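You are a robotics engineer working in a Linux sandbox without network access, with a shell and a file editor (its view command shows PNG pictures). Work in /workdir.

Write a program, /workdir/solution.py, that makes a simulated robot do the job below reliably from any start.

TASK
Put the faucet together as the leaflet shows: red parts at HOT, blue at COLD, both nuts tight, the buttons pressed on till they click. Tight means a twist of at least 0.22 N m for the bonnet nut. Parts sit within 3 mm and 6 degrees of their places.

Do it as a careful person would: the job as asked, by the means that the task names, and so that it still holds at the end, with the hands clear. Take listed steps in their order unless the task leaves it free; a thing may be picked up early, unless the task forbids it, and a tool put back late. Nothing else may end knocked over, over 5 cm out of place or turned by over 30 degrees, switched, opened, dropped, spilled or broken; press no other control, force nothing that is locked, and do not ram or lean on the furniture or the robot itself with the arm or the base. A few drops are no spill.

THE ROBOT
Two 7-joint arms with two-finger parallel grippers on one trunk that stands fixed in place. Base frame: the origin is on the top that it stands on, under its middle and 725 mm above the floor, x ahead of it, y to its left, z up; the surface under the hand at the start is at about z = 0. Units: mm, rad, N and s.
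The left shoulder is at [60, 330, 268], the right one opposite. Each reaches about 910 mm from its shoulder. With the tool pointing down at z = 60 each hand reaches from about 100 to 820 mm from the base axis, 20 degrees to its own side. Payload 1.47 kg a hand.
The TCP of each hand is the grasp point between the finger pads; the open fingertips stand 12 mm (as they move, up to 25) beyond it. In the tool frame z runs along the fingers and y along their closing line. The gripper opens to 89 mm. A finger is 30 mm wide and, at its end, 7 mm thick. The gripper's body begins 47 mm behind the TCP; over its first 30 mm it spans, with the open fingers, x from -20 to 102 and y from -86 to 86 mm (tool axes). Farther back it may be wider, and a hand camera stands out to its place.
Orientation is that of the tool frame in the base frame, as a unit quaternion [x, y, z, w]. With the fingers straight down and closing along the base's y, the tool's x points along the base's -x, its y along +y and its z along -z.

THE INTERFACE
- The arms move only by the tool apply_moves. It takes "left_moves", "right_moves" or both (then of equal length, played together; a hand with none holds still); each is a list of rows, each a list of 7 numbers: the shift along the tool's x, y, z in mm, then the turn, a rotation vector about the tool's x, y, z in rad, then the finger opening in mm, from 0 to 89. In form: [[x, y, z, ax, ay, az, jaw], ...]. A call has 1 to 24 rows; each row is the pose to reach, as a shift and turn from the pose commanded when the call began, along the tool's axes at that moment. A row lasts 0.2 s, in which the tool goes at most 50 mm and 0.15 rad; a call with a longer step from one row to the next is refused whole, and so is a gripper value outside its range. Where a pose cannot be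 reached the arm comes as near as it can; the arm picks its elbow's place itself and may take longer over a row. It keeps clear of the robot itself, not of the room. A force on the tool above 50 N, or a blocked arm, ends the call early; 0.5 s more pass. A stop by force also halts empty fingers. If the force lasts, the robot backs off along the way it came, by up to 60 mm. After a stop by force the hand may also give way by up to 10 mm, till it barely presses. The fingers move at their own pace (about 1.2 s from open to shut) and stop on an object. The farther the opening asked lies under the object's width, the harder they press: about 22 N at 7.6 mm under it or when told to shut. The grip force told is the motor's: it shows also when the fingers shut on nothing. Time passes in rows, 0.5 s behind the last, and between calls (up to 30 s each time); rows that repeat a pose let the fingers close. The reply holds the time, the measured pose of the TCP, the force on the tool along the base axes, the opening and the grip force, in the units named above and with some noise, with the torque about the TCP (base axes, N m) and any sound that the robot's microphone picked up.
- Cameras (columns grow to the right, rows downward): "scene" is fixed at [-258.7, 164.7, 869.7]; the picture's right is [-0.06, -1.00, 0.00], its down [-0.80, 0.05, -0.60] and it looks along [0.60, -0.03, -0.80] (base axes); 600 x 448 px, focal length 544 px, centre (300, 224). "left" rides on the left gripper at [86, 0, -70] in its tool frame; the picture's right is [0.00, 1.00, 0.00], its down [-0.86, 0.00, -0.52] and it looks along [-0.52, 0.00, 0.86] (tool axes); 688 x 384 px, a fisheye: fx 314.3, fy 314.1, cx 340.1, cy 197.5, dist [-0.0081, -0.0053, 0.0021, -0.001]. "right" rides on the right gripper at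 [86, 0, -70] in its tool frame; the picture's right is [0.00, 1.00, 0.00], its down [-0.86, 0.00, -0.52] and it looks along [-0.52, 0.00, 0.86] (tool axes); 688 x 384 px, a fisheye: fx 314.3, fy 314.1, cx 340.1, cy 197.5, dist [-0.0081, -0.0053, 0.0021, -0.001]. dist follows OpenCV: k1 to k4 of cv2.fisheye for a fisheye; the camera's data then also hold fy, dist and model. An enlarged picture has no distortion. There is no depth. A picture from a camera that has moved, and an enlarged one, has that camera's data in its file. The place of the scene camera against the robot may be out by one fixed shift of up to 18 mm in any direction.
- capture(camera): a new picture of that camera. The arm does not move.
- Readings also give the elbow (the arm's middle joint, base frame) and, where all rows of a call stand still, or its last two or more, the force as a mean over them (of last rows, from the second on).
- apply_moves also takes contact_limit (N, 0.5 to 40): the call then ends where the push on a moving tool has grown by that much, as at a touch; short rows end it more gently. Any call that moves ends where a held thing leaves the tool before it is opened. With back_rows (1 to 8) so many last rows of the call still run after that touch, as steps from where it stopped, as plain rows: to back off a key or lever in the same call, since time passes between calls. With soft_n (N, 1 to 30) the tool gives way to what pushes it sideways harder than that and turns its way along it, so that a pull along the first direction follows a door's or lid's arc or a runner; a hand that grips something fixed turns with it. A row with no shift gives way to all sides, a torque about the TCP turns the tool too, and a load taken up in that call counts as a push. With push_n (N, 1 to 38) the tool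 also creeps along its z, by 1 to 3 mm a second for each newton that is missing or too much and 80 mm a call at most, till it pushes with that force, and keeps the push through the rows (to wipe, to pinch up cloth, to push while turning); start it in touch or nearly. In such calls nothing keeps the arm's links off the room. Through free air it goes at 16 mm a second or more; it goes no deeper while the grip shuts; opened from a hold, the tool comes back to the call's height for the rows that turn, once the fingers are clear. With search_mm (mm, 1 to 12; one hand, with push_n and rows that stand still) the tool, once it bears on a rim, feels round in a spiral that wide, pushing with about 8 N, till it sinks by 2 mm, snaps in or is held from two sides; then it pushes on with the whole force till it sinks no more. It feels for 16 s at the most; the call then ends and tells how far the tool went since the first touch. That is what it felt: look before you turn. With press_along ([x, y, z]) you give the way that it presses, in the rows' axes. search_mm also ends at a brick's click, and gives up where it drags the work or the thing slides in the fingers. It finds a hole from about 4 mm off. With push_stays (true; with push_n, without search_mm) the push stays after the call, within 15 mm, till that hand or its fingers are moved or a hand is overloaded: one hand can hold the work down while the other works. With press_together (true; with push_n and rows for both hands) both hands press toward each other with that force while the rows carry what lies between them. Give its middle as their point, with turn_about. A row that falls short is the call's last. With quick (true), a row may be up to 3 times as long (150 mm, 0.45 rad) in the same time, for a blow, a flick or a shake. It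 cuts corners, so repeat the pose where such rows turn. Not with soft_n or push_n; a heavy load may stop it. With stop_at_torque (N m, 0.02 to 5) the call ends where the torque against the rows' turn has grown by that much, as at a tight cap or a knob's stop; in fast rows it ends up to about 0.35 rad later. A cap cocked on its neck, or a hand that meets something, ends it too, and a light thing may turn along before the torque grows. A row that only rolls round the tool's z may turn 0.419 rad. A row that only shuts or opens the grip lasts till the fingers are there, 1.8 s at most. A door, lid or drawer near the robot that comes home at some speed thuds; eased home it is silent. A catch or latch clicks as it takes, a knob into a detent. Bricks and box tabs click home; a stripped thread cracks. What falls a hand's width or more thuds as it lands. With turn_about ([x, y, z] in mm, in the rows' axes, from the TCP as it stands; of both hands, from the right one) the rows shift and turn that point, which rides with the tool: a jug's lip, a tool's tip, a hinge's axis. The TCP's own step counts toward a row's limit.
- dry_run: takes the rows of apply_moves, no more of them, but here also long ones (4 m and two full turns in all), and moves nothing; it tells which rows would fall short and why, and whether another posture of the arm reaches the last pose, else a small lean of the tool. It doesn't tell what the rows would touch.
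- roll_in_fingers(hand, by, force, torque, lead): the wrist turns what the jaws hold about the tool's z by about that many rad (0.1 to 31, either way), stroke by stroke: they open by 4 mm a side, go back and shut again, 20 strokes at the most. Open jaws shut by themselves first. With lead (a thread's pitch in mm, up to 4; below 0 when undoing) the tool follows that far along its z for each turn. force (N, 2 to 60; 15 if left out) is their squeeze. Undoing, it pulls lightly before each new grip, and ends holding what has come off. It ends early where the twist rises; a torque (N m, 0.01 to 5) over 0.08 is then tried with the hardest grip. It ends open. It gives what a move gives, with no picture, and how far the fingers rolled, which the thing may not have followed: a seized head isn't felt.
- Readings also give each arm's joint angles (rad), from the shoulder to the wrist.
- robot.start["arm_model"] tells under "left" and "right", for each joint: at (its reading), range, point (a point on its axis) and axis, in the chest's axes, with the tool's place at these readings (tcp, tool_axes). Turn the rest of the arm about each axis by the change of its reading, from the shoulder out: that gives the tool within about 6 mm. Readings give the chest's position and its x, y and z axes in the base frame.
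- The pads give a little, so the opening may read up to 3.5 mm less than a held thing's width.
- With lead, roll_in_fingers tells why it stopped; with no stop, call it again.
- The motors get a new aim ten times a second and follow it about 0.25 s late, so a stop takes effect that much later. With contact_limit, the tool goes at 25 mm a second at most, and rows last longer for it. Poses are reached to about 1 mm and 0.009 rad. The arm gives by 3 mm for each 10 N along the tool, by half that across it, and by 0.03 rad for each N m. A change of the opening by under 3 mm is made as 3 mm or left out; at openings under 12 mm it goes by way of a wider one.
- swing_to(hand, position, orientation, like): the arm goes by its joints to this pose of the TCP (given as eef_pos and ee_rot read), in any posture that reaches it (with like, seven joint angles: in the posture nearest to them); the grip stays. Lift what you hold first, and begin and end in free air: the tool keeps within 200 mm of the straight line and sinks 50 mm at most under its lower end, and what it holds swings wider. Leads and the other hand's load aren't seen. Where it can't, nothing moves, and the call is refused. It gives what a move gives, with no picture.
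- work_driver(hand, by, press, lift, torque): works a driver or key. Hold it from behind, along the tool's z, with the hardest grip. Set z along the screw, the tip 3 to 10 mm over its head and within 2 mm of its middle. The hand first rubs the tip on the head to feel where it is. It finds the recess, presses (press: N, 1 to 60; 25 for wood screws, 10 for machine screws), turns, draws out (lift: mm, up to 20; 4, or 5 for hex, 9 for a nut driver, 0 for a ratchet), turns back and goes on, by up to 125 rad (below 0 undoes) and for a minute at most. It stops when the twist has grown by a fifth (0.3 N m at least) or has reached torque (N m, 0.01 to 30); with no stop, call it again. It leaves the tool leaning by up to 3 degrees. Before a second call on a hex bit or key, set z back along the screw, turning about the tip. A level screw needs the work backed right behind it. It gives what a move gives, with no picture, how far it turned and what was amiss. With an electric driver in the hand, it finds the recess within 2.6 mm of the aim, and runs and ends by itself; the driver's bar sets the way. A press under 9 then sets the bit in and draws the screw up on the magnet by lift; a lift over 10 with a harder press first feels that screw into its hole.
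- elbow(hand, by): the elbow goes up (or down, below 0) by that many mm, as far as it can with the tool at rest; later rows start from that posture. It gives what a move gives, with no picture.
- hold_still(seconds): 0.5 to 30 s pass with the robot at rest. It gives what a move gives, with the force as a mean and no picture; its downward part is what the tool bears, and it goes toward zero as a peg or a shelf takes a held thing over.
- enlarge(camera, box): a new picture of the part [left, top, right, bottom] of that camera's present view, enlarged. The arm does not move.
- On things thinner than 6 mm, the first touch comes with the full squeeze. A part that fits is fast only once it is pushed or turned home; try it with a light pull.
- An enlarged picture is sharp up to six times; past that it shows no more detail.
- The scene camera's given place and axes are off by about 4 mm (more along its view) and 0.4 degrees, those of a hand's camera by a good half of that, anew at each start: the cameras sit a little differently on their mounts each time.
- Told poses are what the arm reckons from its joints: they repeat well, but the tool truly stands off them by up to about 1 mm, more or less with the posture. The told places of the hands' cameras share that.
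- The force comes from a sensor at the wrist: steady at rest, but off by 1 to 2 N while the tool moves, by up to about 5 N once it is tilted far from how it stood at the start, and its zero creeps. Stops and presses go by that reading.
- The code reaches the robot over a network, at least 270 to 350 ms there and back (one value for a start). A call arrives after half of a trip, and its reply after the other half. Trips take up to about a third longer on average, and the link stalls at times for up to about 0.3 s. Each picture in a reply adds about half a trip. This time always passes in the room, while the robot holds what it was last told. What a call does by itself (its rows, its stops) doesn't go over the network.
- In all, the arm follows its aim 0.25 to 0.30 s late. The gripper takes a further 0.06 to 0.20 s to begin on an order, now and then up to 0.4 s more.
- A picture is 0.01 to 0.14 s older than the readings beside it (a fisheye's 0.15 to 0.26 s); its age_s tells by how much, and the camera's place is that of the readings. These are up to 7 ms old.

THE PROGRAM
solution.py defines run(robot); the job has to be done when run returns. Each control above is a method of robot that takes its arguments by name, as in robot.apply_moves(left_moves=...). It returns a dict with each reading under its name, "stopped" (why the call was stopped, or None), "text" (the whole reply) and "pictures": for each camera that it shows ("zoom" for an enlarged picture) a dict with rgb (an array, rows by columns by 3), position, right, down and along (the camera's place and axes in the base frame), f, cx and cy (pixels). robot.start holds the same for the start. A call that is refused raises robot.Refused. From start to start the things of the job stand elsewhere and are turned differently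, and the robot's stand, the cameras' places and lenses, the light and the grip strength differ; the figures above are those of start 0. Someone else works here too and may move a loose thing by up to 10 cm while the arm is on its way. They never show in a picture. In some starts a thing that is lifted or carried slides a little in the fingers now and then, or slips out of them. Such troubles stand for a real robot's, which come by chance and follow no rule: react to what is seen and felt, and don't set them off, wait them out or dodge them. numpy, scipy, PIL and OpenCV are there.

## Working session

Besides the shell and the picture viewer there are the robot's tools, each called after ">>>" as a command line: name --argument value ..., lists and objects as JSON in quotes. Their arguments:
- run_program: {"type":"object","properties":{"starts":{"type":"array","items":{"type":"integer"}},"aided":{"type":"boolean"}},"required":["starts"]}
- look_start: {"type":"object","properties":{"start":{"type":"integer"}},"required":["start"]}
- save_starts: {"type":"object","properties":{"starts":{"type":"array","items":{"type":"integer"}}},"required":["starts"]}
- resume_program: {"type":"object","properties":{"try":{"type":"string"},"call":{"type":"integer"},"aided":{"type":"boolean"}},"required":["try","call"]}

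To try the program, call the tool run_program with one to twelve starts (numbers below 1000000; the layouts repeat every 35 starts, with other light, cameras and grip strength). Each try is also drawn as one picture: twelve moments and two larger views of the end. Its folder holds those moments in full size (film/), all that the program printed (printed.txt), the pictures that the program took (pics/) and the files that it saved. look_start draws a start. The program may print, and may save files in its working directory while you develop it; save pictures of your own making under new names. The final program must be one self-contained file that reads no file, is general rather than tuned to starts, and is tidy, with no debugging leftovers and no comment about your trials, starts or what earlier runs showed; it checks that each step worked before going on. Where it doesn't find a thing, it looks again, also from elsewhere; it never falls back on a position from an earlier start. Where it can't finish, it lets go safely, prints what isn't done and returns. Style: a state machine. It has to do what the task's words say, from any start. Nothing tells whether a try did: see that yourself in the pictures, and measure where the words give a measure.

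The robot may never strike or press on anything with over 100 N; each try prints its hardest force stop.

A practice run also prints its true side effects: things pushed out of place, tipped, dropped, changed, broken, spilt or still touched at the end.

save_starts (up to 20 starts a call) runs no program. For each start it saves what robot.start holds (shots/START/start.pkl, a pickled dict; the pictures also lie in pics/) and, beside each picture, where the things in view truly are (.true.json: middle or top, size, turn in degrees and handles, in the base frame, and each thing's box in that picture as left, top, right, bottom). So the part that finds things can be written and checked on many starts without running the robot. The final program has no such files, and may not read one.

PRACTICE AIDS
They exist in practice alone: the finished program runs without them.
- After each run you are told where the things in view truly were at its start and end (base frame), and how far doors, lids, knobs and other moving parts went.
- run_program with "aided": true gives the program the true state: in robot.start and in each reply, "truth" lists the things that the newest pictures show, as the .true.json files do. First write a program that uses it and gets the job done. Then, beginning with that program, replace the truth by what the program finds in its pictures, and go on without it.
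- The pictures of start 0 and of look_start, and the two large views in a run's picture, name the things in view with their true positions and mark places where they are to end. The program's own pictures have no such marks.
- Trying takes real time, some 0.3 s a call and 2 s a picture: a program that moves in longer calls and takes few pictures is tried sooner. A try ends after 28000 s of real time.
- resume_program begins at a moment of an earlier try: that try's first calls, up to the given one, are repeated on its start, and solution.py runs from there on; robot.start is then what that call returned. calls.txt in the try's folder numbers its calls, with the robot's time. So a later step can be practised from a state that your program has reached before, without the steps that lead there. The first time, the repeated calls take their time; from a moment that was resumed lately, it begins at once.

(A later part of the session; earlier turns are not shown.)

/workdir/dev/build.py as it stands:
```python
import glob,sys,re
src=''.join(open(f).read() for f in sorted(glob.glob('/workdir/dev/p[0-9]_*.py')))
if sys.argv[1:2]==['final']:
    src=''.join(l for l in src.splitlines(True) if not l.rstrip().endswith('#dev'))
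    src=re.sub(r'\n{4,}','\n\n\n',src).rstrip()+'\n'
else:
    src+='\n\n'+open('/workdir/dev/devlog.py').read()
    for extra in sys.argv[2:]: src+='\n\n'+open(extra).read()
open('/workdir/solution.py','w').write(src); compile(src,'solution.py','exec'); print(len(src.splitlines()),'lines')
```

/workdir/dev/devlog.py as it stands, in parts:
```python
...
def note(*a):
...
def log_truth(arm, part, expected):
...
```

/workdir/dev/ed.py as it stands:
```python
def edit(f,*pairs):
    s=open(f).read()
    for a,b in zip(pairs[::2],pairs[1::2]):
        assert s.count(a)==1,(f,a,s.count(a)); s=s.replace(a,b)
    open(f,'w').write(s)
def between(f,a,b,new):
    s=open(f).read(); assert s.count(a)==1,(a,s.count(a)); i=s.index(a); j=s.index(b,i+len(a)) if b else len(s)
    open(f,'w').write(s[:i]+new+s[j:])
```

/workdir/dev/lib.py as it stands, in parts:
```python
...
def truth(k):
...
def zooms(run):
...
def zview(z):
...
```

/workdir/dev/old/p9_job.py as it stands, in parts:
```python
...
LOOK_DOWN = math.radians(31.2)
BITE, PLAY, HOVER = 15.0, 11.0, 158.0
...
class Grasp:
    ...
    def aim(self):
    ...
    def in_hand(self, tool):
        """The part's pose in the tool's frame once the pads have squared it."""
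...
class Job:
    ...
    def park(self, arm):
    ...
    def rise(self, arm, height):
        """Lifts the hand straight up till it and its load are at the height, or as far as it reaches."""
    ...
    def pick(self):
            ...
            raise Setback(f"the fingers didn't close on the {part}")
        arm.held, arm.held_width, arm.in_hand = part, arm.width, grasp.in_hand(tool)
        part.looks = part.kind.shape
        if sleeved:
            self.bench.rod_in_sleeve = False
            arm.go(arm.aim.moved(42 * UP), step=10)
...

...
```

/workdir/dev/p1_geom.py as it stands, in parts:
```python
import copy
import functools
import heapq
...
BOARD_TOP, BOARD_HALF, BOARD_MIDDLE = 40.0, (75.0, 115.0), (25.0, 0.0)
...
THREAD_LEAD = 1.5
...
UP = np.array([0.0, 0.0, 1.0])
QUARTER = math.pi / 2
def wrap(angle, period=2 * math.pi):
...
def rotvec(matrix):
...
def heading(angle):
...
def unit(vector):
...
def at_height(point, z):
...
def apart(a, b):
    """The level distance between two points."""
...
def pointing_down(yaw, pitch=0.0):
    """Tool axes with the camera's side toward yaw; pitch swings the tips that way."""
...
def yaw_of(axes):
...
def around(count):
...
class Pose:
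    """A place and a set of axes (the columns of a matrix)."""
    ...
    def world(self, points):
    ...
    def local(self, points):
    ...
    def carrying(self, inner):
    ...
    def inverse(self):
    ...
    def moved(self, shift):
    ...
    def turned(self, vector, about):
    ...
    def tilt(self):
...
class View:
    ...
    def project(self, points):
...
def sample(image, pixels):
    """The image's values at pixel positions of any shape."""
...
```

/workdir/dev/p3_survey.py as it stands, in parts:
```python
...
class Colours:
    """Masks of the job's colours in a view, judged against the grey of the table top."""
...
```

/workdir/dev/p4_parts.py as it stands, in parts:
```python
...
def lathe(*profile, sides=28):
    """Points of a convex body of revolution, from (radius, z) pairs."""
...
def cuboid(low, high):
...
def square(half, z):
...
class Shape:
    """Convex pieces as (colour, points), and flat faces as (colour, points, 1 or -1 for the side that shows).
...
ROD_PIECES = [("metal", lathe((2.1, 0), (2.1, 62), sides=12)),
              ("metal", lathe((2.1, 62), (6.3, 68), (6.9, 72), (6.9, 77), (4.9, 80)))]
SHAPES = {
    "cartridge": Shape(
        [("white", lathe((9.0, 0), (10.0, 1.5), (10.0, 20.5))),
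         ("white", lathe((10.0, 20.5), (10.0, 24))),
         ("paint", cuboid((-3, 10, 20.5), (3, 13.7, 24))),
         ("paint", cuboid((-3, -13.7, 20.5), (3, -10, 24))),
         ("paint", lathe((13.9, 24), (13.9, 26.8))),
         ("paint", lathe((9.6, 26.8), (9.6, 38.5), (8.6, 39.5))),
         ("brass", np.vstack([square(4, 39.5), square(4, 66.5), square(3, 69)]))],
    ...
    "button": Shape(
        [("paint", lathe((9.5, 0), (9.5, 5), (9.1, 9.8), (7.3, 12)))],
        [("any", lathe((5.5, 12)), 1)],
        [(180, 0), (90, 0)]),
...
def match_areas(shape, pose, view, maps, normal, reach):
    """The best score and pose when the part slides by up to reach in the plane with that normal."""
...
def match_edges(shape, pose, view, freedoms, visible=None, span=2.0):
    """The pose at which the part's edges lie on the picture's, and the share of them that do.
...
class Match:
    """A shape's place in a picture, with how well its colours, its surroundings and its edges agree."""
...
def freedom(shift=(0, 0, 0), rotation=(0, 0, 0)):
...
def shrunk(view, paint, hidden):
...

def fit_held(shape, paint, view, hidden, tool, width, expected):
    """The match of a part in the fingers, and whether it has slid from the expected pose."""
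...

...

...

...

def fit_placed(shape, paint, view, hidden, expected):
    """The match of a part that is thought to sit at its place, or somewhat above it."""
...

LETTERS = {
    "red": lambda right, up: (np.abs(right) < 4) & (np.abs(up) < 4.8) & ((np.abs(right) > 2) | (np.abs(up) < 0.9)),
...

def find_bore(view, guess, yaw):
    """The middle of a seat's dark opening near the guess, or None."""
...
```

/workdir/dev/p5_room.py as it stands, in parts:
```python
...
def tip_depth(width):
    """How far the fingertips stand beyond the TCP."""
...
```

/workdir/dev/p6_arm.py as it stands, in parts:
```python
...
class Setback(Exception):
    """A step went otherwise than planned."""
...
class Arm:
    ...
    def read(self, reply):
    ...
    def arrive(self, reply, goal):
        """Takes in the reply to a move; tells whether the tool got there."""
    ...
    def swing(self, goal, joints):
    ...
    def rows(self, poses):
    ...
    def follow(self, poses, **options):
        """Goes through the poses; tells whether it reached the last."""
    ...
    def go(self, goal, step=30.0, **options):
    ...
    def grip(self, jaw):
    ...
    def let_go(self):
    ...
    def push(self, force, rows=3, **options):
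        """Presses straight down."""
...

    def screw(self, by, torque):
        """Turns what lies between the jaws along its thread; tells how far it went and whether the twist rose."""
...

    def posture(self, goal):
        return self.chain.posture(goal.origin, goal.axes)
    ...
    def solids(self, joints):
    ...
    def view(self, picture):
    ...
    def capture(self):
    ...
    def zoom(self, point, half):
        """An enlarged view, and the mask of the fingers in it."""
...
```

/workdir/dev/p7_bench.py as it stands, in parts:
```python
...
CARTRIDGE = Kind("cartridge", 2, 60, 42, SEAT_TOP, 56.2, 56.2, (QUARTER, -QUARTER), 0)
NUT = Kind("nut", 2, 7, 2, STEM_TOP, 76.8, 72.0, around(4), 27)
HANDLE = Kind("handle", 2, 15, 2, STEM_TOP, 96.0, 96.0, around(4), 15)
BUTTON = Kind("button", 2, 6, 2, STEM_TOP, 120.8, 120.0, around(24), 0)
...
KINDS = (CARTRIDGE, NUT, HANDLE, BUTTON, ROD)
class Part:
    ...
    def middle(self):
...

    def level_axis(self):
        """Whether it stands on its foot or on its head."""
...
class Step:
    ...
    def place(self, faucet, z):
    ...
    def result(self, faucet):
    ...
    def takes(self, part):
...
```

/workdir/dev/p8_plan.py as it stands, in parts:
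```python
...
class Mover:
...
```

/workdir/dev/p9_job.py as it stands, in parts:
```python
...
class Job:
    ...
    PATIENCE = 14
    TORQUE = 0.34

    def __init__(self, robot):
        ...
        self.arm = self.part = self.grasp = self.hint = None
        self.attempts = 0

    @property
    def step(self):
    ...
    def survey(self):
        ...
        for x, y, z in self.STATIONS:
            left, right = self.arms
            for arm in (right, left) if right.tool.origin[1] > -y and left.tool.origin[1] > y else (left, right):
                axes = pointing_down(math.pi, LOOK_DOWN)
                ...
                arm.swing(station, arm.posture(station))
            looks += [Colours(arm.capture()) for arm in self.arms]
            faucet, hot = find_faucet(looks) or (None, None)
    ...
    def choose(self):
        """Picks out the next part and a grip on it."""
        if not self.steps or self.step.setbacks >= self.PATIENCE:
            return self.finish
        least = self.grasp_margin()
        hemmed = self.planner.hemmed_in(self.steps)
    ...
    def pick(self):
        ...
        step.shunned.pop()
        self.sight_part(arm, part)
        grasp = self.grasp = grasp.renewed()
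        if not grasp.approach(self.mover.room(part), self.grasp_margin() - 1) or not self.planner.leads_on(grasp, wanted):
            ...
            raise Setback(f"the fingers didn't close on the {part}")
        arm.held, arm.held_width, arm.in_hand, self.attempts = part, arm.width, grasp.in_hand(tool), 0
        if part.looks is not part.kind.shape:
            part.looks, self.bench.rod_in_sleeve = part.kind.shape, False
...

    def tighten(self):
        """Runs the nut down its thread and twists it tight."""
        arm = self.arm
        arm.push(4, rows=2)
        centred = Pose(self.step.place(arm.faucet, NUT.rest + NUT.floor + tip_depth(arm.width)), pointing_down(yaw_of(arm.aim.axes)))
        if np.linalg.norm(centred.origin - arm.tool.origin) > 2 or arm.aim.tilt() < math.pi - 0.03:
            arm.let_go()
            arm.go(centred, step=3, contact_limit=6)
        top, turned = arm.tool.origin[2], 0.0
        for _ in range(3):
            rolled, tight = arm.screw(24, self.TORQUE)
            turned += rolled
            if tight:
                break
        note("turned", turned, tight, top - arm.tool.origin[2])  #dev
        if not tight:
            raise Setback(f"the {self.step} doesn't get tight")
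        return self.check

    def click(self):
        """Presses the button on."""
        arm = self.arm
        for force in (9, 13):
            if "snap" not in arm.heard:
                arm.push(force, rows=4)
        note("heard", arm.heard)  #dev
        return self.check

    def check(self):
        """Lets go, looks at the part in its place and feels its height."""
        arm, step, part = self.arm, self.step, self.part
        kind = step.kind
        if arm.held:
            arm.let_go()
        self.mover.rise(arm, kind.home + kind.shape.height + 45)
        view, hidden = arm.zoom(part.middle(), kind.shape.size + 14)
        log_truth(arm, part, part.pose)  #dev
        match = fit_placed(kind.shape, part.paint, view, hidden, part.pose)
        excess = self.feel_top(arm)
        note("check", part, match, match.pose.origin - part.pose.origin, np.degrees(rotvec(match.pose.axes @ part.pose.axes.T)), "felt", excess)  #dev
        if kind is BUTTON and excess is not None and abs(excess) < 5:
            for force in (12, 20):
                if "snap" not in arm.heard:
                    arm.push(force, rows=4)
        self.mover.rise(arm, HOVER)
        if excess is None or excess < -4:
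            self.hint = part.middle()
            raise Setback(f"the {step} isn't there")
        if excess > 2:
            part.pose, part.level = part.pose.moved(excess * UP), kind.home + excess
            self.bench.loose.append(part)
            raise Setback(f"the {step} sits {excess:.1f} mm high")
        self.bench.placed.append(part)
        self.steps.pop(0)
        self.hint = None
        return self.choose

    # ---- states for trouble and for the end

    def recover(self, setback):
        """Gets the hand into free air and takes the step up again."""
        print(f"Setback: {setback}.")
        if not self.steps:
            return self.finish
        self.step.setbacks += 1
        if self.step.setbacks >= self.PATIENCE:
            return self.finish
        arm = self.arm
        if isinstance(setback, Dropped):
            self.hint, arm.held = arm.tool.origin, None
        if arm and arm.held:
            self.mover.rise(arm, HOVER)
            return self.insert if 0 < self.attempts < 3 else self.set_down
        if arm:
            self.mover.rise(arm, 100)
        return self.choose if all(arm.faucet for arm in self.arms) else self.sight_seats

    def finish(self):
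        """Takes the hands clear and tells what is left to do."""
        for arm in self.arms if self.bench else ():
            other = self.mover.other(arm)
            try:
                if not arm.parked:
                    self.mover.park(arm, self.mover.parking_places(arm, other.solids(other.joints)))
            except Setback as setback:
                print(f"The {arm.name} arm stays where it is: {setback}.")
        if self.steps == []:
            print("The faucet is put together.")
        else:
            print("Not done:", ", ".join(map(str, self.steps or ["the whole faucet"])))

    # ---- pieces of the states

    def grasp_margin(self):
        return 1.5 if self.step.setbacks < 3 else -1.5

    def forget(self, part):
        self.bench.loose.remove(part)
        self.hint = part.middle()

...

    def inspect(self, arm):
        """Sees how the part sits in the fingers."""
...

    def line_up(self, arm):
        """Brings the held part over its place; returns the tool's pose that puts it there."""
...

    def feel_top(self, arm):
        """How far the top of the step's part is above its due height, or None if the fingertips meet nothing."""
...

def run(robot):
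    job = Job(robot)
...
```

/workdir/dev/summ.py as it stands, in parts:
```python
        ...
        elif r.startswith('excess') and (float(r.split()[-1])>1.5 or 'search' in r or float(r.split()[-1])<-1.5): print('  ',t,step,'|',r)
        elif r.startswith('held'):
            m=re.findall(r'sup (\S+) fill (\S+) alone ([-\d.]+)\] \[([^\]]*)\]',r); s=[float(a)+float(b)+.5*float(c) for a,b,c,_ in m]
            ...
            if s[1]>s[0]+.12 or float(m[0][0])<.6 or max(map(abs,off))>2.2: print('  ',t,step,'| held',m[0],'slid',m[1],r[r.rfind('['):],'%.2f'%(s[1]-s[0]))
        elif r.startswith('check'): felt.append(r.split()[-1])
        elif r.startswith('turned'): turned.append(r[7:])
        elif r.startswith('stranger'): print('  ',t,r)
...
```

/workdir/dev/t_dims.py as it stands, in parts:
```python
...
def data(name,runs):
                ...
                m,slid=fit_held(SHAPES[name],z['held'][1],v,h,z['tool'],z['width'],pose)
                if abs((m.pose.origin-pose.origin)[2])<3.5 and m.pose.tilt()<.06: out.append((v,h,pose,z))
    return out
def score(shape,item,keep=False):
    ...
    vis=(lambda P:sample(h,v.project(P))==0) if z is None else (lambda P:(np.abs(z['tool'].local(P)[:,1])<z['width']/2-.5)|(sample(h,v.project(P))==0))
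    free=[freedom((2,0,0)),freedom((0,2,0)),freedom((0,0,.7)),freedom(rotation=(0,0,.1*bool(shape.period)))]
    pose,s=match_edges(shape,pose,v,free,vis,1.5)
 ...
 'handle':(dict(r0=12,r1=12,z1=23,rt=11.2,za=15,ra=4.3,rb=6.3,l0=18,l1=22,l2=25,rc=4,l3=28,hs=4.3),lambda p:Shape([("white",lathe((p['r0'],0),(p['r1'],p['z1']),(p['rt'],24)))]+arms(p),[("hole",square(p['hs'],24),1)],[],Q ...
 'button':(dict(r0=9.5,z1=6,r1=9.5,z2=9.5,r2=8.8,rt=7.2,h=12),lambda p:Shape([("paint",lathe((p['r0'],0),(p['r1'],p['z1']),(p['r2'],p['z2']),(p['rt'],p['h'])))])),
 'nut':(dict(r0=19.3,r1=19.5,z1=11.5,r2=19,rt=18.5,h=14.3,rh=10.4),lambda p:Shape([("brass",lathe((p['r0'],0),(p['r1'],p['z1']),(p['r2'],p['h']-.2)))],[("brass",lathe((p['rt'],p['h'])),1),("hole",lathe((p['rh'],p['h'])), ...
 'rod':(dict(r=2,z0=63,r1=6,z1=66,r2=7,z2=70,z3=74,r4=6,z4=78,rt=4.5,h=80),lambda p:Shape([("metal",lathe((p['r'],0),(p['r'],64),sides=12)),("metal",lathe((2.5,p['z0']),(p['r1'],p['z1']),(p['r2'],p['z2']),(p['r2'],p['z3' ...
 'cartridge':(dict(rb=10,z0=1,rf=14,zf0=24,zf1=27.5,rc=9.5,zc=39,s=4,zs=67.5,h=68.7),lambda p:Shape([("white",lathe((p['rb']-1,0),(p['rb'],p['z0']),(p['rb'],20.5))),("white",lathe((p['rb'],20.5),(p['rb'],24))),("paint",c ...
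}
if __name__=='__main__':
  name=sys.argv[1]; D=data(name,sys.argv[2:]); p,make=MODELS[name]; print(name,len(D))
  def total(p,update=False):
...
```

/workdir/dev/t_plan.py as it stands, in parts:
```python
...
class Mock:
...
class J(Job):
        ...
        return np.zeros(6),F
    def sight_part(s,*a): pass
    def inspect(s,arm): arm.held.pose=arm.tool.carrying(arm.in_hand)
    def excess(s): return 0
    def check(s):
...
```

View /workdir/pics/held.png

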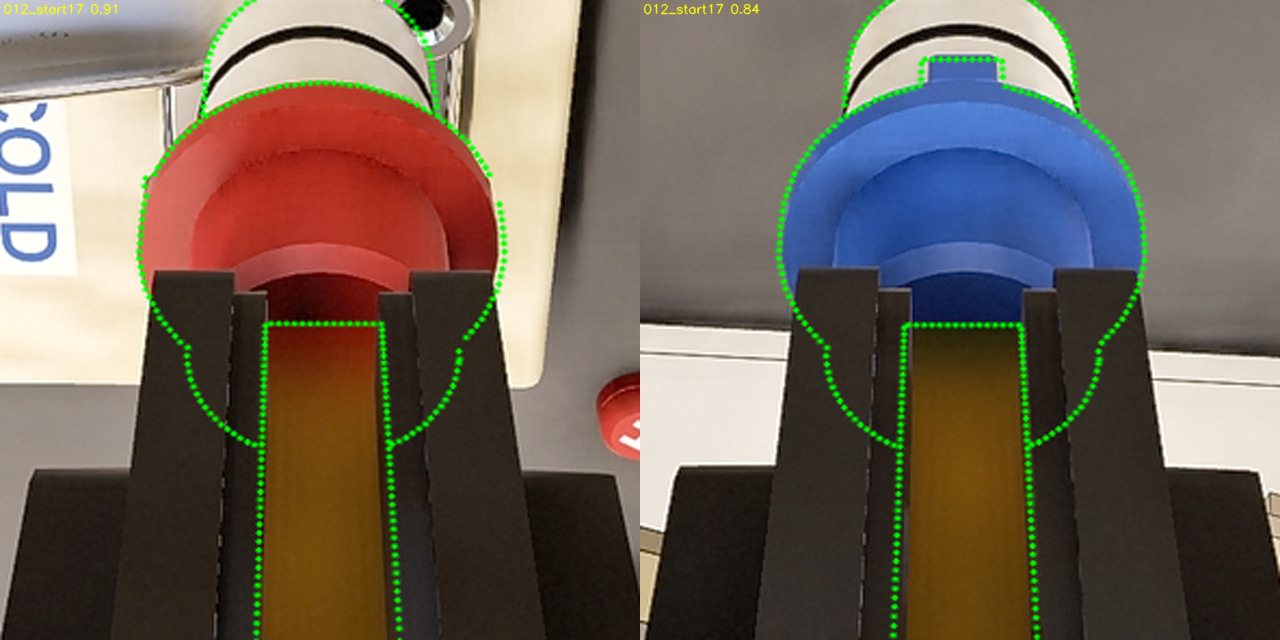

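```bash
cd /workdir/dev; export OMP_NUM_THREADS=1; python3 - <<'E'
from ed import *
edit('t_dims.py','freedom((0,0,.7))','freedom((0,0,.1))',"if abs((m.pose.origin-pose.origin)[2])<3.5 and m.pose.tilt()<.06:","if pose.tilt()<.06 and abs(z['tool'].axes[2,2])>.99 and not(name=='handle' and slid):")
between('t_dims.py'," 'cartridge':(dict(","}\nif __name__",""" 'cartridge':(dict(rb=10,z0=1.5,rf=13.9,zf0=24,zf1=26.8,rc=9.6,zc=38.5,s=4,zs=66.5,h=69,w=3,rl=13.7,zl=20.5,rg=13.9),lambda p:Shape([("white",lathe((p['rb']-1,0),(p['rb'],p['z0']),(p['rb'],20.5),sides=40)),("white",lathe((p['rb'],20.5),(p['rb'],24),sides=40)),("paint",cuboid((-p['w'],10,p['zl']),(p['w'],p['rl'],24))),("paint",cuboid((-p['w'],-p['rl'],p['zl']),(p['w'],-10,24))),("paint",lathe((p['rf'],p['zf0']),(p['rg'],p['zf1']),sides=40)),("paint",lathe((p['rc'],26.8),(p['rc'],p['zc']),(p['rc']-1,p['zc']+1))),("brass",np.vstack([square(p['s'],39.5),square(p['s'],p['zs']),square(3,p['h'])]))],[("brass",square(3,p['h']),1)],[],math.pi)),
""")
edit('t_dims.py',"'button':(dict(r0=9.5,z1=6,r1=9.5,z2=9.5,r2=8.8,rt=7.2,h=12)","'button':(dict(r0=9.3,z1=5,r1=9.3,z2=9.8,r2=9.0,rt=7.4,h=12.4)")
E
R="010_start15 010_start14 012_start0 012_start2 012_start17"; (timeout 500 python3 t_dims.py cartridge $R > /tmp/p1.txt 2>&1 &); timeout 500 python3 t_dims.py button $R; timeout 300 python3 t_dims.py rod $R; sleep 60; cat /tmp/p1.txt
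```

```text
button 23
0.4625412058874236
0.4881 {'r0': 9.3, 'z1': 9.8, 'r1': 9.3, 'z2': 9.8, 'r2': 9.0, 'rt': 6.8, 'h': 12.4}
0.4885 {'r0': 9.3, 'z1': 9.8, 'r1': 9.3, 'z2': 9.8, 'r2': 9.0, 'rt': 7.1, 'h': 12.4}
0.4916 {'r0': 9.45, 'z1': 9.8, 'r1': 9.3, 'z2': 9.8, 'r2': 9.0, 'rt': 6.95, 'h': 12.4}
rod 10
0.2862222008412561
0.3075 {'r': 2, 'z0': 64.2, 'r1': 7.2, 'z1': 66, 'r2': 7, 'z2': 70, 'z3': 76.4, 'r4': 6, 'z4': 78, 'rt': 4.5, 'h': 80}
0.3112 {'r': 2.3, 'z0': 64.2, 'r1': 7.2, 'z1': 65.4, 'r2': 7, 'z2': 70, 'z3': 76.4, 'r4': 6, 'z4': 78, 'rt': 4.2, 'h': 80}
0.3262 {'r': 1.85, 'z0': 64.2, 'r1': 7.05, 'z1': 64.8, 'r2': 7, 'z2': 70, 'z3': 76.4, 'r4': 5.85, 'z4': 78, 'rt': 4.2, 'h': 80}
cartridge 20
0.42257821776983917
0.4382 {'rb': 10, 'z0': 1.5, 'rf': 13.9, 'zf0': 24, 'zf1': 25.6, 'rc': 9.6, 'zc': 38.5, 's': 4, 'zs': 65.3, 'h': 68.4, 'w': 2.4, 'rl': 13.7, 'zl': 19.3, 'rg': 13.9}
0.4397 {'rb': 10, 'z0': 1.5, 'rf': 13.9, 'zf0': 24, 'zf1': 26.2, 'rc': 9.6, 'zc': 38.5, 's': 4, 'zs': 65.3, 'h': 68.4, 'w': 2.4, 'rl': 13.7, 'zl': 20.5, 'rg': 13.9}
0.4374 {'rb': 10, 'z0': 1.5, 'rf': 13.9, 'zf0': 24, 'zf1': 26.2, 'rc': 9.6, 'zc': 38.5, 's': 4, 'zs': 65.3, 'h': 68.4, 'w': 2.4, 'rl': 13.7, 'zl': 20.5, 'rg': 13.9}
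```

```bash
cd /workdir/dev; export OMP_NUM_THREADS=1; mkdir -p v2; cp p?_*.py v2/; python3 - <<'E'
from ed import *
edit('p4_parts.py','''cuboid((-3, 10, 20.5), (3, 13.7, 24))''','''cuboid((-2.5, 10, 20.5), (2.5, 13.7, 24))''','''cuboid((-3, -13.7, 20.5), (3, -10, 24))''','''cuboid((-2.5, -13.7, 20.5), (2.5, -10, 24))''',
 '(13.9, 26.8))','(13.9, 26.5))','(9.6, 26.8)','(9.6, 26.5)',
 'lathe((9.5, 0), (9.5, 5), (9.1, 9.8), (7.3, 12))','lathe((9.4, 0), (9.3, 9.8), (7.3, 12.3))','lathe((5.5, 12))','lathe((5.5, 12.3))',
 'lathe((2.1, 62), (6.3, 68), (6.9, 72), (6.9, 77), (4.9, 80))','lathe((2.1, 62), (6.8, 66.5), (6.9, 76.5), (4.6, 80))')
between('p4_parts.py','def fit_held(','def fit_placed(','''def fit_gripped(shape, view, hidden, tool, width, pose, freedoms=None):
    """As match_edges, for a part between the pads; unless told otherwise it may only be off across them."""
    across, closing, _ = tool.axes.T
    freedoms = [*(freedoms or [freedom(1.5 * across)]), freedom(0.6 * closing),
                freedom(rotation=0.05 * (shape.period == QUARTER) * pose.axes[:, 2])]

    def visible(points):
        return (np.abs(tool.local(points)[:, 1]) < width / 2 - 0.5) | (sample(hidden, view.project(points)) == 0)

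    return match_edges(shape, pose, view, freedoms, visible)


def fit_carried(shape, paint, view, hidden, tool, width, former, pivot):
    """The pose of a part that may have sagged, or slid any way, from its former pose between the pads."""
    across, closing, along = tool.axes.T
    steady, support = fit_gripped(shape, view, hidden, tool, width, former)
    note("steady", support, (steady.origin - former.origin) @ tool.axes)  #dev
    if support > 0.6 and np.linalg.norm(steady.origin - former.origin) < 0.8:
        return steady
    small, maps = shrunk(view, paint, hidden)
    options = [(Match(shape, steady, support, small, maps), 0.1)]
    tilting = freedom(np.cross(0.1 * closing, former.world(shape.middle) - pivot), 0.1 * closing)
    starts = [former.turned(tilt * closing, pivot).moved(-depth * UP)
              for tilt in np.radians(np.arange(-40, 41, 4)) for depth in np.arange(-6, 17, 1.5)]
    trials = [(match_areas(shape, start, small, maps, along, 1)[0], start) for start in starts]
    for _, start in [(0, former), *sorted(trials, key=lambda trial: -trial[0])[:4]]:
        fit = fit_gripped(shape, view, hidden, tool, width, start, [freedom(3 * UP), tilting])
        options.append((Match(shape, *fit, small, maps), 0.0))
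    trials = [match_areas(shape, start, small, maps, along, 12) for start in starts[::2]]
    for _, start in sorted(trials, key=lambda trial: -trial[0])[:3]:
        fit = fit_gripped(shape, view, hidden, tool, width, start, [freedom(3 * across), freedom(3 * along), tilting])
        options.append((Match(shape, *fit, small, maps), 0.25))
    options = [(match.score - doubt - 0.2 * np.linalg.norm(rotvec(match.pose.axes @ former.axes.T)), match)
               for match, doubt in options if match.support > 0.55]
    for score, match in options: note("   option", score, match, (match.pose.world(former.local(pivot)) - pivot) @ tool.axes)  #dev
    return max(options, key=lambda option: option[0])[1].pose if options else former


''')
between('p4_parts.py','LETTERS = {','def find_bore(','''def letter_h(right, up):
    return (np.abs(right) < 3.85) & (np.abs(up) < 4.4) & ((np.abs(right) > 1.95) | (np.abs(up) < 0.8))


def letter_c(right, up):
    ring = (np.hypot(right / 4.2, up / 4.5) < 1) & (np.hypot(right / 2.35, up / 3.0) > 1)
    return ring & (np.abs(up - 0.15) > 0.4 * right + 0.45 * np.sign(right))


def read_letter(view, top, paint):
    """The yaw from which the letter on a button's top reads upright, or None if it shows no letter."""
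    def disc(radius, step):
        x, y = np.meshgrid(*[np.arange(-radius, radius + step / 2, step)] * 2)
        return np.dstack([x, y, 0 * x])[np.hypot(x, y) <= radius]

    def standard(rows):
        return unit(rows - rows.mean(1, keepdims=True) + 1e-9)

    spots, yaws, letter = disc(6.0, 0.2), around(360), letter_h if paint == "red" else letter_c
    rgb = sample(view.rgb.astype(np.float32), view.project(top + disc(2.0, 0.2)[:, None] + spots))
    patterns = np.array([letter(spots @ heading(yaw + QUARTER), -spots @ heading(yaw)) for yaw in yaws], float)
    fits = (standard(rgb.min(-1) / (rgb.max(-1) + 8)) @ standard(patterns).T).max(0)
    note("letter", paint, fits.max(), np.degrees(yaws[np.argmax(fits)]))  #dev
    return yaws[np.argmax(fits)] if fits.max() > 0.6 else None


''')
E
cat > t_let.py <<'E'
from lib import *
import re,time
for run in ['012_start0','012_start17','012_start2','010_start14','010_start15']:
    Z={z['n']:z for z in zooms(run)}; L=open(f'/workdir/runs/{run}/log.txt').read().splitlines(); n=None
    k=int(run.split('start')[1]); T={t['name'].split()[0]:t['yaw'] for t in truth(k) if 'button' in t['name']}; out=[]
    for i,l in enumerate(L):
        m=re.search(r' zoom (\d+) ',l)
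        if m: n=int(m.group(1))
        if ' letter ' in l:
            p=re.findall(r'\[\[([^\]]*)\]',L[i-1])[0]; top=np.array(list(map(float,p.split())))+12.3*UP; paint=l.split()[2]
            tr=re.search(paint+r" index button', \[[^\]]*\], ([-\d.]+)",L[i-2]); ty=float(tr.group(1)) if tr else T.get(paint,np.nan)
            v,h=zview(Z[n]); y=read_letter(v,top,paint); sc=open('/tmp/devlog.txt').read().splitlines()[-1].split()[-2]
            out.append('%s%s %s %s'%(paint[0],'H' if tr else '',sc,None if y is None else round(wrap(math.degrees(y)+90-ty,180 if paint=='red' else 360))))
    print(run,' | '.join(out))
E
timeout 200 python3 t_let.py
```

```text
012_start0 r 0.90 0 | b 0.90 1 | r 0.92 0 | rH 0.87 1 | b 0.93 1 | bH 0.79 -3 | b 0.94 50 | bH 0.94 0
012_start17 r 0.91 0 | b 0.92 0 | r 0.91 0 | rH 0.90 0 | b 0.94 -1 | bH 0.83 0
012_start2 r 0.21 None | r 0.91 -1 | b 0.92 -1 | r 0.90 -1 | rH 0.90 -1 | r 0.91 87 | rH 0.88 1 | b 0.93 1 | bH 0.90 -2
010_start14 r 0.27 None | b 0.29 None | r 0.91 0 | b 0.91 -1 | r 0.91 0 | b 0.93 0
010_start15 r 0.92 1 | b 0.91 0 | b 0.24 None | r 0.92 0 | b 0.93 0
```

```bash
cd /workdir/dev; export OMP_NUM_THREADS=1; python3 - <<'E'
from ed import *
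edit('p1_geom.py','import copy\n','import contextlib\nimport copy\n','import re\n','')
edit('p7_bench.py','76.8, 72.0, around(4), 27','76.8, 72.6, around(4), 27','''    def level_axis(self):''','''    def engaged(self):
        """Whether it sits in or on its place, short of home."""
        return BOARD_TOP < self.level < self.kind.home + 12

    def level_axis(self):''')
between('p6_arm.py','    def screw(self','    def posture(self','''    def screw(self, by, **options):
        """Turns what lies between the jaws along its thread; tells whether the twist rose and ended it."""
        reply = self.robot.roll_in_fingers(hand=self.name, by=by, force=20, lead=math.copysign(THREAD_LEAD, by), **options)
        self.held = None
        self.arrive(reply, None)
        self.jaw = self.width
        note("turned", reply["stopped"], "|", [line for line in reply["text"].splitlines() if "rolled" in line])  #dev
        return "twist" in (reply["stopped"] or "")

''')
f='p9_job.py'
edit(f,'    TORQUE = 0.34\n','    TORQUES = (0.34, 0.34, 0.28)\n','        self.attempts = 0\n\n    @property','        self.attempts, self.tight = 0, False\n\n    @property')
between(f,'            left, right = self.arms\n','            looks += [Colours(arm.capture())','''            for arm in 2 * sorted(self.arms, key=lambda arm: arm.sign * arm.tool.origin[1]):
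                axes = pointing_down(math.pi, LOOK_DOWN)
                station = Pose([x, arm.sign * y, z] - axes @ arm.mount.origin, axes)
                if np.linalg.norm(station.origin - arm.tool.origin) > 5:
                    with contextlib.suppress(self.robot.Refused):
                        arm.swing(station, arm.posture(station))
''')
edit(f,'''        if not self.steps or self.step.setbacks >= self.PATIENCE:
            return self.finish
        least''','''        if not self.steps or self.step.setbacks >= self.PATIENCE:
            return self.finish
        least''','''        self.sight_part(arm, part)
''','''        if not part.engaged():
            self.sight_part(arm, part)
''','''        arm.held, arm.held_width, arm.in_hand, self.attempts = part, arm.width, grasp.in_hand(tool), 0
''','''        arm.held, arm.held_width, arm.in_hand = part, arm.width, grasp.in_hand(tool)
        self.attempts, self.tight = 0, False
        self.sight_grip(arm)
''')
between(f,'    def tighten(self):','    def click(self):','''    def tighten(self):
        """Runs the nut down its thread and twists it tight."""
        arm = self.arm
        arm.push(4, rows=2)
        centred = self.over_place(arm, NUT.rest + NUT.floor)
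        if np.linalg.norm(centred.origin - arm.tool.origin) > 2 or arm.aim.tilt() < math.pi - 0.03:
            arm.let_go()
            arm.go(centred, step=3, contact_limit=6)
        self.tight = any(arm.screw(24, torque=torque) for torque in self.TORQUES)
        return self.check

    def loosen(self):
        """Runs a nut that is cocked or slack back off its thread, to be put on anew."""
        arm, part = self.arm, self.part
        arm.grip(2 * NUT.shape.radius + PLAY)
        arm.go(self.over_place(arm, part.level + NUT.floor), step=5, contact_limit=6)
        arm.screw(-24)
        arm.let_go()
        part.pose, part.level = Pose(self.step.place(arm.faucet, NUT.rest), part.pose.axes), NUT.rest
        raise Setback(f"the {self.step} didn't get tight")

''')
between(f,'    def check(self):','    # ---- states for trouble','''    def check(self):
        """Lets go of the part and feels whether it is home."""
        arm, step, part = self.arm, self.step, self.part
        kind = step.kind
        if arm.held:
            arm.let_go()
        self.mover.rise(arm, kind.home + kind.shape.height + 60)
        log_truth(arm, part, part.pose)  #dev
        excess = self.feel_top(arm)
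        note("check", part, "felt", excess)  #dev
        if kind is BUTTON and excess is not None and abs(excess) < 5:
            self.press(arm, (12, 20))
            excess = min(excess, 0.0) if "snap" in arm.heard else excess
        self.mover.rise(arm, HOVER)
        if excess is None or excess < -4:
            self.hint = part.middle()
            raise Setback(f"the {step} isn't there")
        if excess < 1.7 and (self.tight or kind is not NUT):
            self.bench.placed.append(part)
            self.steps.pop(0)
            self.hint = None
            return self.choose
        part.pose, part.level = part.pose.moved(excess * UP), kind.home + excess
        self.bench.loose.append(part)
        if kind is NUT and part.engaged():
            return self.loosen
        if kind is CARTRIDGE:
            part.pose = part.pose.turned(QUARTER * UP, part.pose.origin)
        raise Setback(f"the {step} sits {excess:.1f} mm high")

''')
between(f,'    def click(self):','    def check(self):','''    def click(self):
        """Presses the button on."""
        self.press(self.arm, (9, 13))
        note("heard", self.arm.heard)  #dev
        return self.check

''')
between(f,'    def recover(self, setback):','    # ---- pieces of the states','''    def recover(self, setback):
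        """Gets the hand into free air and takes the step up again."""
        print(f"Setback: {setback}.")
        if not self.steps:
            return self.finish
        arm, step = self.arm, self.step
        step.setbacks += 1
        if isinstance(setback, Dropped):
            self.hint, arm.held, arm.heard = arm.tool.carrying(arm.in_hand).origin, None, ""
            if step.takes(self.part) and apart(self.hint, step.place(arm.faucet, 0)) < 10:
                self.part.pose = step.result(arm.faucet).pose
                return self.check
        if step.setbacks >= self.PATIENCE:
            return self.give_up
        if arm and arm.held:
            self.mover.rise(arm, HOVER)
            return self.insert if 0 < self.attempts < 3 else self.set_down
        if arm:
            self.mover.rise(arm, 100)
        return self.choose if all(arm.faucet for arm in self.arms) else self.sight_seats

    def give_up(self):
        """Sets down what is still held: on a free spot, or else right below the hand."""
        arm = self.arm
        with contextlib.suppress(Setback):
            if arm and arm.held:
                self.mover.rise(arm, HOVER)
                self.set_down()
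        with contextlib.suppress(Setback):
            if arm and arm.held:
                arm.go(Pose(at_height(arm.aim.origin, 0), arm.aim.axes), step=5, contact_limit=3)
        if arm:
            arm.let_go()
            self.mover.rise(arm, HOVER)
        return self.finish

    def finish(self):
        """Takes the hands clear and tells what is left to do."""
        for arm in self.arms if self.bench else ():
            other = self.mover.other(arm)
            with contextlib.suppress(Setback):
                if not arm.parked:
                    self.mover.park(arm, self.mover.parking_places(arm, other.solids(other.joints)))
        if self.steps == []:
            print("The faucet is put together.")
        else:
            print("Not done:", ", ".join(map(str, self.steps or ["the whole faucet"])))

''')
between(f,'    def inspect(self, arm):','    def line_up(self','''    def sight_grip(self, arm):
        """Sees how the part has come to sit in the fingers, before it is lifted."""
        shape, expected = arm.held.looks, arm.tool.carrying(arm.in_hand)
        view, hidden = arm.zoom(expected.world(shape.middle), shape.size + 14)
        pose, support = fit_gripped(shape, view, hidden, arm.tool, arm.width, expected)
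        note("gripped", support, (pose.origin - expected.origin) @ arm.tool.axes)  #dev
        if support > 0.55:
            arm.in_hand = arm.tool.inverse().carrying(pose)

    def inspect(self, arm):
        """Sees whether the part has slid in the fingers, and how."""
        part, former = arm.held, arm.tool.carrying(arm.in_hand)
        shape = part.kind.shape
        view, hidden = arm.zoom(former.world(shape.middle), shape.size + 14)
        pivot = former.world(part.kind.grip * UP)
        part.pose = fit_carried(shape, part.paint, view, hidden, arm.tool, arm.width, former, pivot)
        log_truth(arm, part, part.pose)  #dev
        note("carried", (part.pose.world(part.kind.grip * UP) - pivot) @ arm.tool.axes, np.degrees(rotvec(part.pose.axes @ former.axes.T) @ arm.tool.axes))  #dev
        arm.in_hand = arm.tool.inverse().carrying(part.pose)

''')
between(f,'    def feel_top(self, arm):','def run(robot):','''    def over_place(self, arm, height):
        """The upright pose of the tool with the fingertips at a height over the step's place."""
        return Pose(self.step.place(arm.faucet, height + tip_depth(arm.width)), pointing_down(yaw_of(arm.aim.axes)))

    def feel_top(self, arm):
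        """How far the top of the step's part is above its due height, or None if the fingertips meet nothing."""
        kind = self.step.kind
        arm.grip(kind.straddle)
        tool = self.over_place(arm, kind.home + kind.shape.height)
        arm.go(tool.moved(60 * UP))
        met = not arm.follow([tool.moved(z * UP) for z in (*range(55, 9, -5), *range(8, -6, -2))], contact_limit=3)
        return arm.tool.origin[2] - tool.origin[2] if met else None

    def press(self, arm, forces):
        """Presses with one force after the other till a snap is heard."""
        for force in forces:
            if "snap" not in arm.heard:
                arm.push(force, rows=4)


''')
between('p4_parts.py','def fit_placed(','def letter_h(','')
edit('t_plan.py','    def sight_part(s,*a): pass\n','    def sight_part(s,*a): pass\n    def sight_grip(s,*a): pass\n')
edit('summ.py',"turned.append(r[7:])","turned.append(r[-9:-2] if 'rose to the torque' in r else r)")
between('summ.py',"        elif r.startswith('held'):","        elif r.startswith('check')","""        elif r.startswith(('carried','gripped')):
            v=[float(x) for x in re.findall(r'-?\\d+\\.\\d*',r)]
            if r[0]=='c' and max(map(abs,v))>.9 or r[0]=='g' and (v[0]<.65 or max(map(abs,v[1:]))>2): print('  ',t,step,'|',r)
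        elif r.startswith('steady') and float(r.split()[1])<.65: print('  ',t,step,'|',r)
        elif r.startswith('TRUTH'):
            e=[float(x) for x in re.search(r'\\[([^\\]]*)\\]',r).group(1).split()]; c=[[float(x) for x in m.split(',')] for m in re.findall(r"', \\[([^\\]]*)\\]",r)]
            d=min((sum((a-b)**2 for a,b in zip(e,x))**.5 for x in c),default=99)
            if d>2.3: print('  ',t,step,'| off %.1f'%d,r[:170])
""")
E
cat > t_slid.py <<'E'
from lib import *
import time
for run in sys.argv[1:]:
    for z in zooms(run):
        if z['held']:
            name,paint,o,a=z['held']; shape=SHAPES[name]; v,h=zview(z); tool=z['tool']; exp=tool.carrying(Pose(o,a)); kind=[k for k in KINDS if k.name==name][0]
            true,sup=fit_gripped(shape,v,h,tool,z['width'],exp); out=[]; t=time.time()
            for dz,tl,dx in ((0,0,0),(2,0,0),(6,0,0),(4,10,0),(0,0,5)):
                piv=true.world(kind.grip*UP); former=true.turned(math.radians(tl)*tool.axes[:,1],piv).moved(dz*UP+dx*tool.axes[:,0])
                p=fit_carried(shape,paint,v,h,tool,z['width'],former,former.world(kind.grip*UP)); e=(p.origin-true.origin)@tool.axes
                out.append('%5.1f %5.1f %4.0f'%(e[0],e[2],math.degrees(rotvec(p.axes@true.axes.T)@tool.axes[:,1])))
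            print('%-9s %.2f'%(name,sup),' | '.join(out),'%.0fs'%(time.time()-t),flush=True)
E
(timeout 500 python3 t_slid.py 012_start2 > /tmp/p1.txt 2>&1 &); timeout 500 python3 t_slid.py 012_start0 012_start17; cat /tmp/p1.txt
```

```text
handle    0.88  -0.0  -0.0   -0 |   0.2   0.1    1 |  -0.8  -5.9    0 |   2.0  -4.5   10 |   5.0   0.0    0 4s
cartridge 0.93  -0.0   0.0    0 |  -0.5   0.4   -1 |  -0.6   0.4   -1 |  -0.5   0.4   -0 |  -1.5   3.1    1 4s
cartridge 0.67   0.0   0.0    0 |  -0.6  -2.9   -1 |  -1.3  -6.8   -2 |   0.7   6.5   10 |  14.6 -37.0  -36 3s
cartridge 0.91   0.0   0.0    0 |  -0.4   0.4   -0 |  -0.4   0.4   -0 |  -0.4   0.4   -0 |  -1.0  -3.8   -6 4s
nut       0.99  -0.0   0.0    0 |  -0.1  -0.1   -0 |  -0.1  -0.1   -0 |  -0.1  -0.1   -1 |   5.4  -4.3    3 3s
nut       0.98  -0.0  -0.0    0 |  -0.1  -0.1   -1 |  -0.1  -0.1   -0 |  -0.1  -0.1   -1 |   5.4  -4.4    3 3s
handle    0.99   0.0   0.0   -0 |   0.1   0.0    0 |   0.0   0.0    0 |   0.0   0.0    0 |  -1.1   0.9   -0 4s
handle    0.94   0.0  -0.0   -0 |   0.2   0.0    1 |   0.2   0.0    1 |  -6.9   5.6   -1 |   4.5  -3.2    1 4s
handle    0.98   0.0  -0.0    0 |   0.1   0.1    1 |   0.1   0.1    1 |   0.1   0.1    0 |  -1.5   1.2   -0 4s
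button    1.00  -0.0   0.0    0 |   0.4   0.0    4 |   0.4   0.0    3 |   0.5  -4.1   10 |  -4.6   4.9    2 2s
button    1.00  -0.0  -0.0    0 |   0.5  -0.1    4 |   0.5  -0.1    4 |  -1.4  -4.1   10 |   3.7  -3.8    8 1s
button    1.00   0.0  -0.0    0 |   0.7  -0.0    7 |   0.7  -0.0    7 |   0.4  -4.1   10 |   6.9  -5.4   18 2s
rod       0.88   0.0  -0.0    0 |   0.1  -2.0    0 |  -0.5  -6.0    0 |  48.9 -18.6   40 |   4.5   0.0    0 0s
cartridge 0.89   0.0  -0.0    0 |  -0.7   0.6   -1 |  -0.7   0.6   -1 |  -0.7   0.7   -1 |  -1.7   4.7    3 4s
cartridge 0.85   0.0  -0.0    0 |  -0.8   0.9   -1 |  -0.9   0.9   -1 |  -0.8   0.9   -1 |  -1.6   3.3    1 4s
nut       0.99   0.0   0.0    0 |  -0.0   0.0   -0 |  -0.0   0.0   -0 |  -0.0   0.0   -0 |   5.4  -4.2    3 3s
nut       0.99  -0.0  -0.0    0 |  -0.0   0.0   -0 |  -0.0   0.0   -0 |  -0.0   0.0   -0 |   5.4  -4.3    3 3s
handle    0.94   0.0  -0.0   -0 |   0.1   0.0    0 |   0.1   0.0    0 |   0.1   0.1    0 |  -1.6   1.3   -0 4s
handle    0.98  -0.0  -0.0   -0 |   0.0   0.0    0 |   0.0   0.1    0 |   0.1   0.0    0 |  -1.4   1.0   -1 4s
button    1.00  -0.0  -0.0    0 |   0.2   0.0    2 |   0.2   0.0    2 |   0.6  -4.1   10 |  -3.8   4.0    1 2s
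button    1.00   0.0   0.0    0 |  -0.8   0.2   -8 |  -0.9   0.3   -8 |  -1.0   0.3  -10 |   5.0  -0.0    0 2s
rod       0.89   0.0  -0.0    0 |  -1.6   0.0   -1 |  -0.7  -6.0    0 |  12.7  -1.3   10 |   4.6   0.0    0 1s
cartridge 0.87   0.0   0.0    0 |  -0.7   0.7   -1 |  -0.7   0.7   -1 |  -0.7   0.7   -1 |  -3.6  -4.1   -8 4s
cartridge 0.87   0.0   0.0    0 |  -0.9   0.9   -1 |  -0.9   0.9   -1 |  -0.9   0.9   -1 |  -2.1   5.1    2 4s
nut       0.98   0.0   0.0    0 |  -0.2  -0.1   -1 |  -0.2  -0.1   -1 |  -0.2  -0.1   -1 |   5.3  -4.6    2 4s
nut       0.96   0.0   0.0    0 |  -0.2  -0.2   -1 |  -0.2  -0.2   -1 |  -0.2  -0.2   -1 |   5.3  -4.6    3 4s
handle    0.99   0.0  -0.0    0 |   0.1   0.1    0 |   0.1   0.0    0 |   0.1   0.0    0 |  -1.4   1.2   -1 4s
handle    0.96  -0.0   0.0    0 |  -0.1  -0.0   -0 |  -0.1  -0.0   -0 |  -0.1  -0.0   -0 |  -0.8   0.5   -1 4s
button    1.00  -0.0  -0.0    0 |  -0.2   0.2   -2 |   0.4  -0.0    3 |   1.0  -0.1   10 | -12.0  13.0    8 2s
button    0.99   0.0  -0.0    0 |   0.3   0.1    3 |   0.3   0.1    3 |   1.1  -0.0   10 |  -4.4   4.9    0 2s
button    1.00   0.0  -0.0    0 |   0.6   0.0    6 |   0.6   0.0    6 |   0.9  -0.0    9 |  -4.6   5.3    2 2s
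rod       0.91  -0.1   0.0    0 |   0.5  -2.0    0 |   0.4  -6.0    0 |  13.0  -5.2   10 |   5.4   0.0    0 0s
```

```bash
cd /workdir/dev; export OMP_NUM_THREADS=1; timeout 100 python3 t_plan.py 8 | tail -3; python3 build.py dev
```

```text
The faucet is put together.
8 Rn p-15 s7(4) Lc(78) Lc(54) Ln(21) Rn(64) Rh(23) Lh(55) Lb(21) Lb(96) Lr(25) sim 481 swings 45 cpu 12 
2047 lines
```

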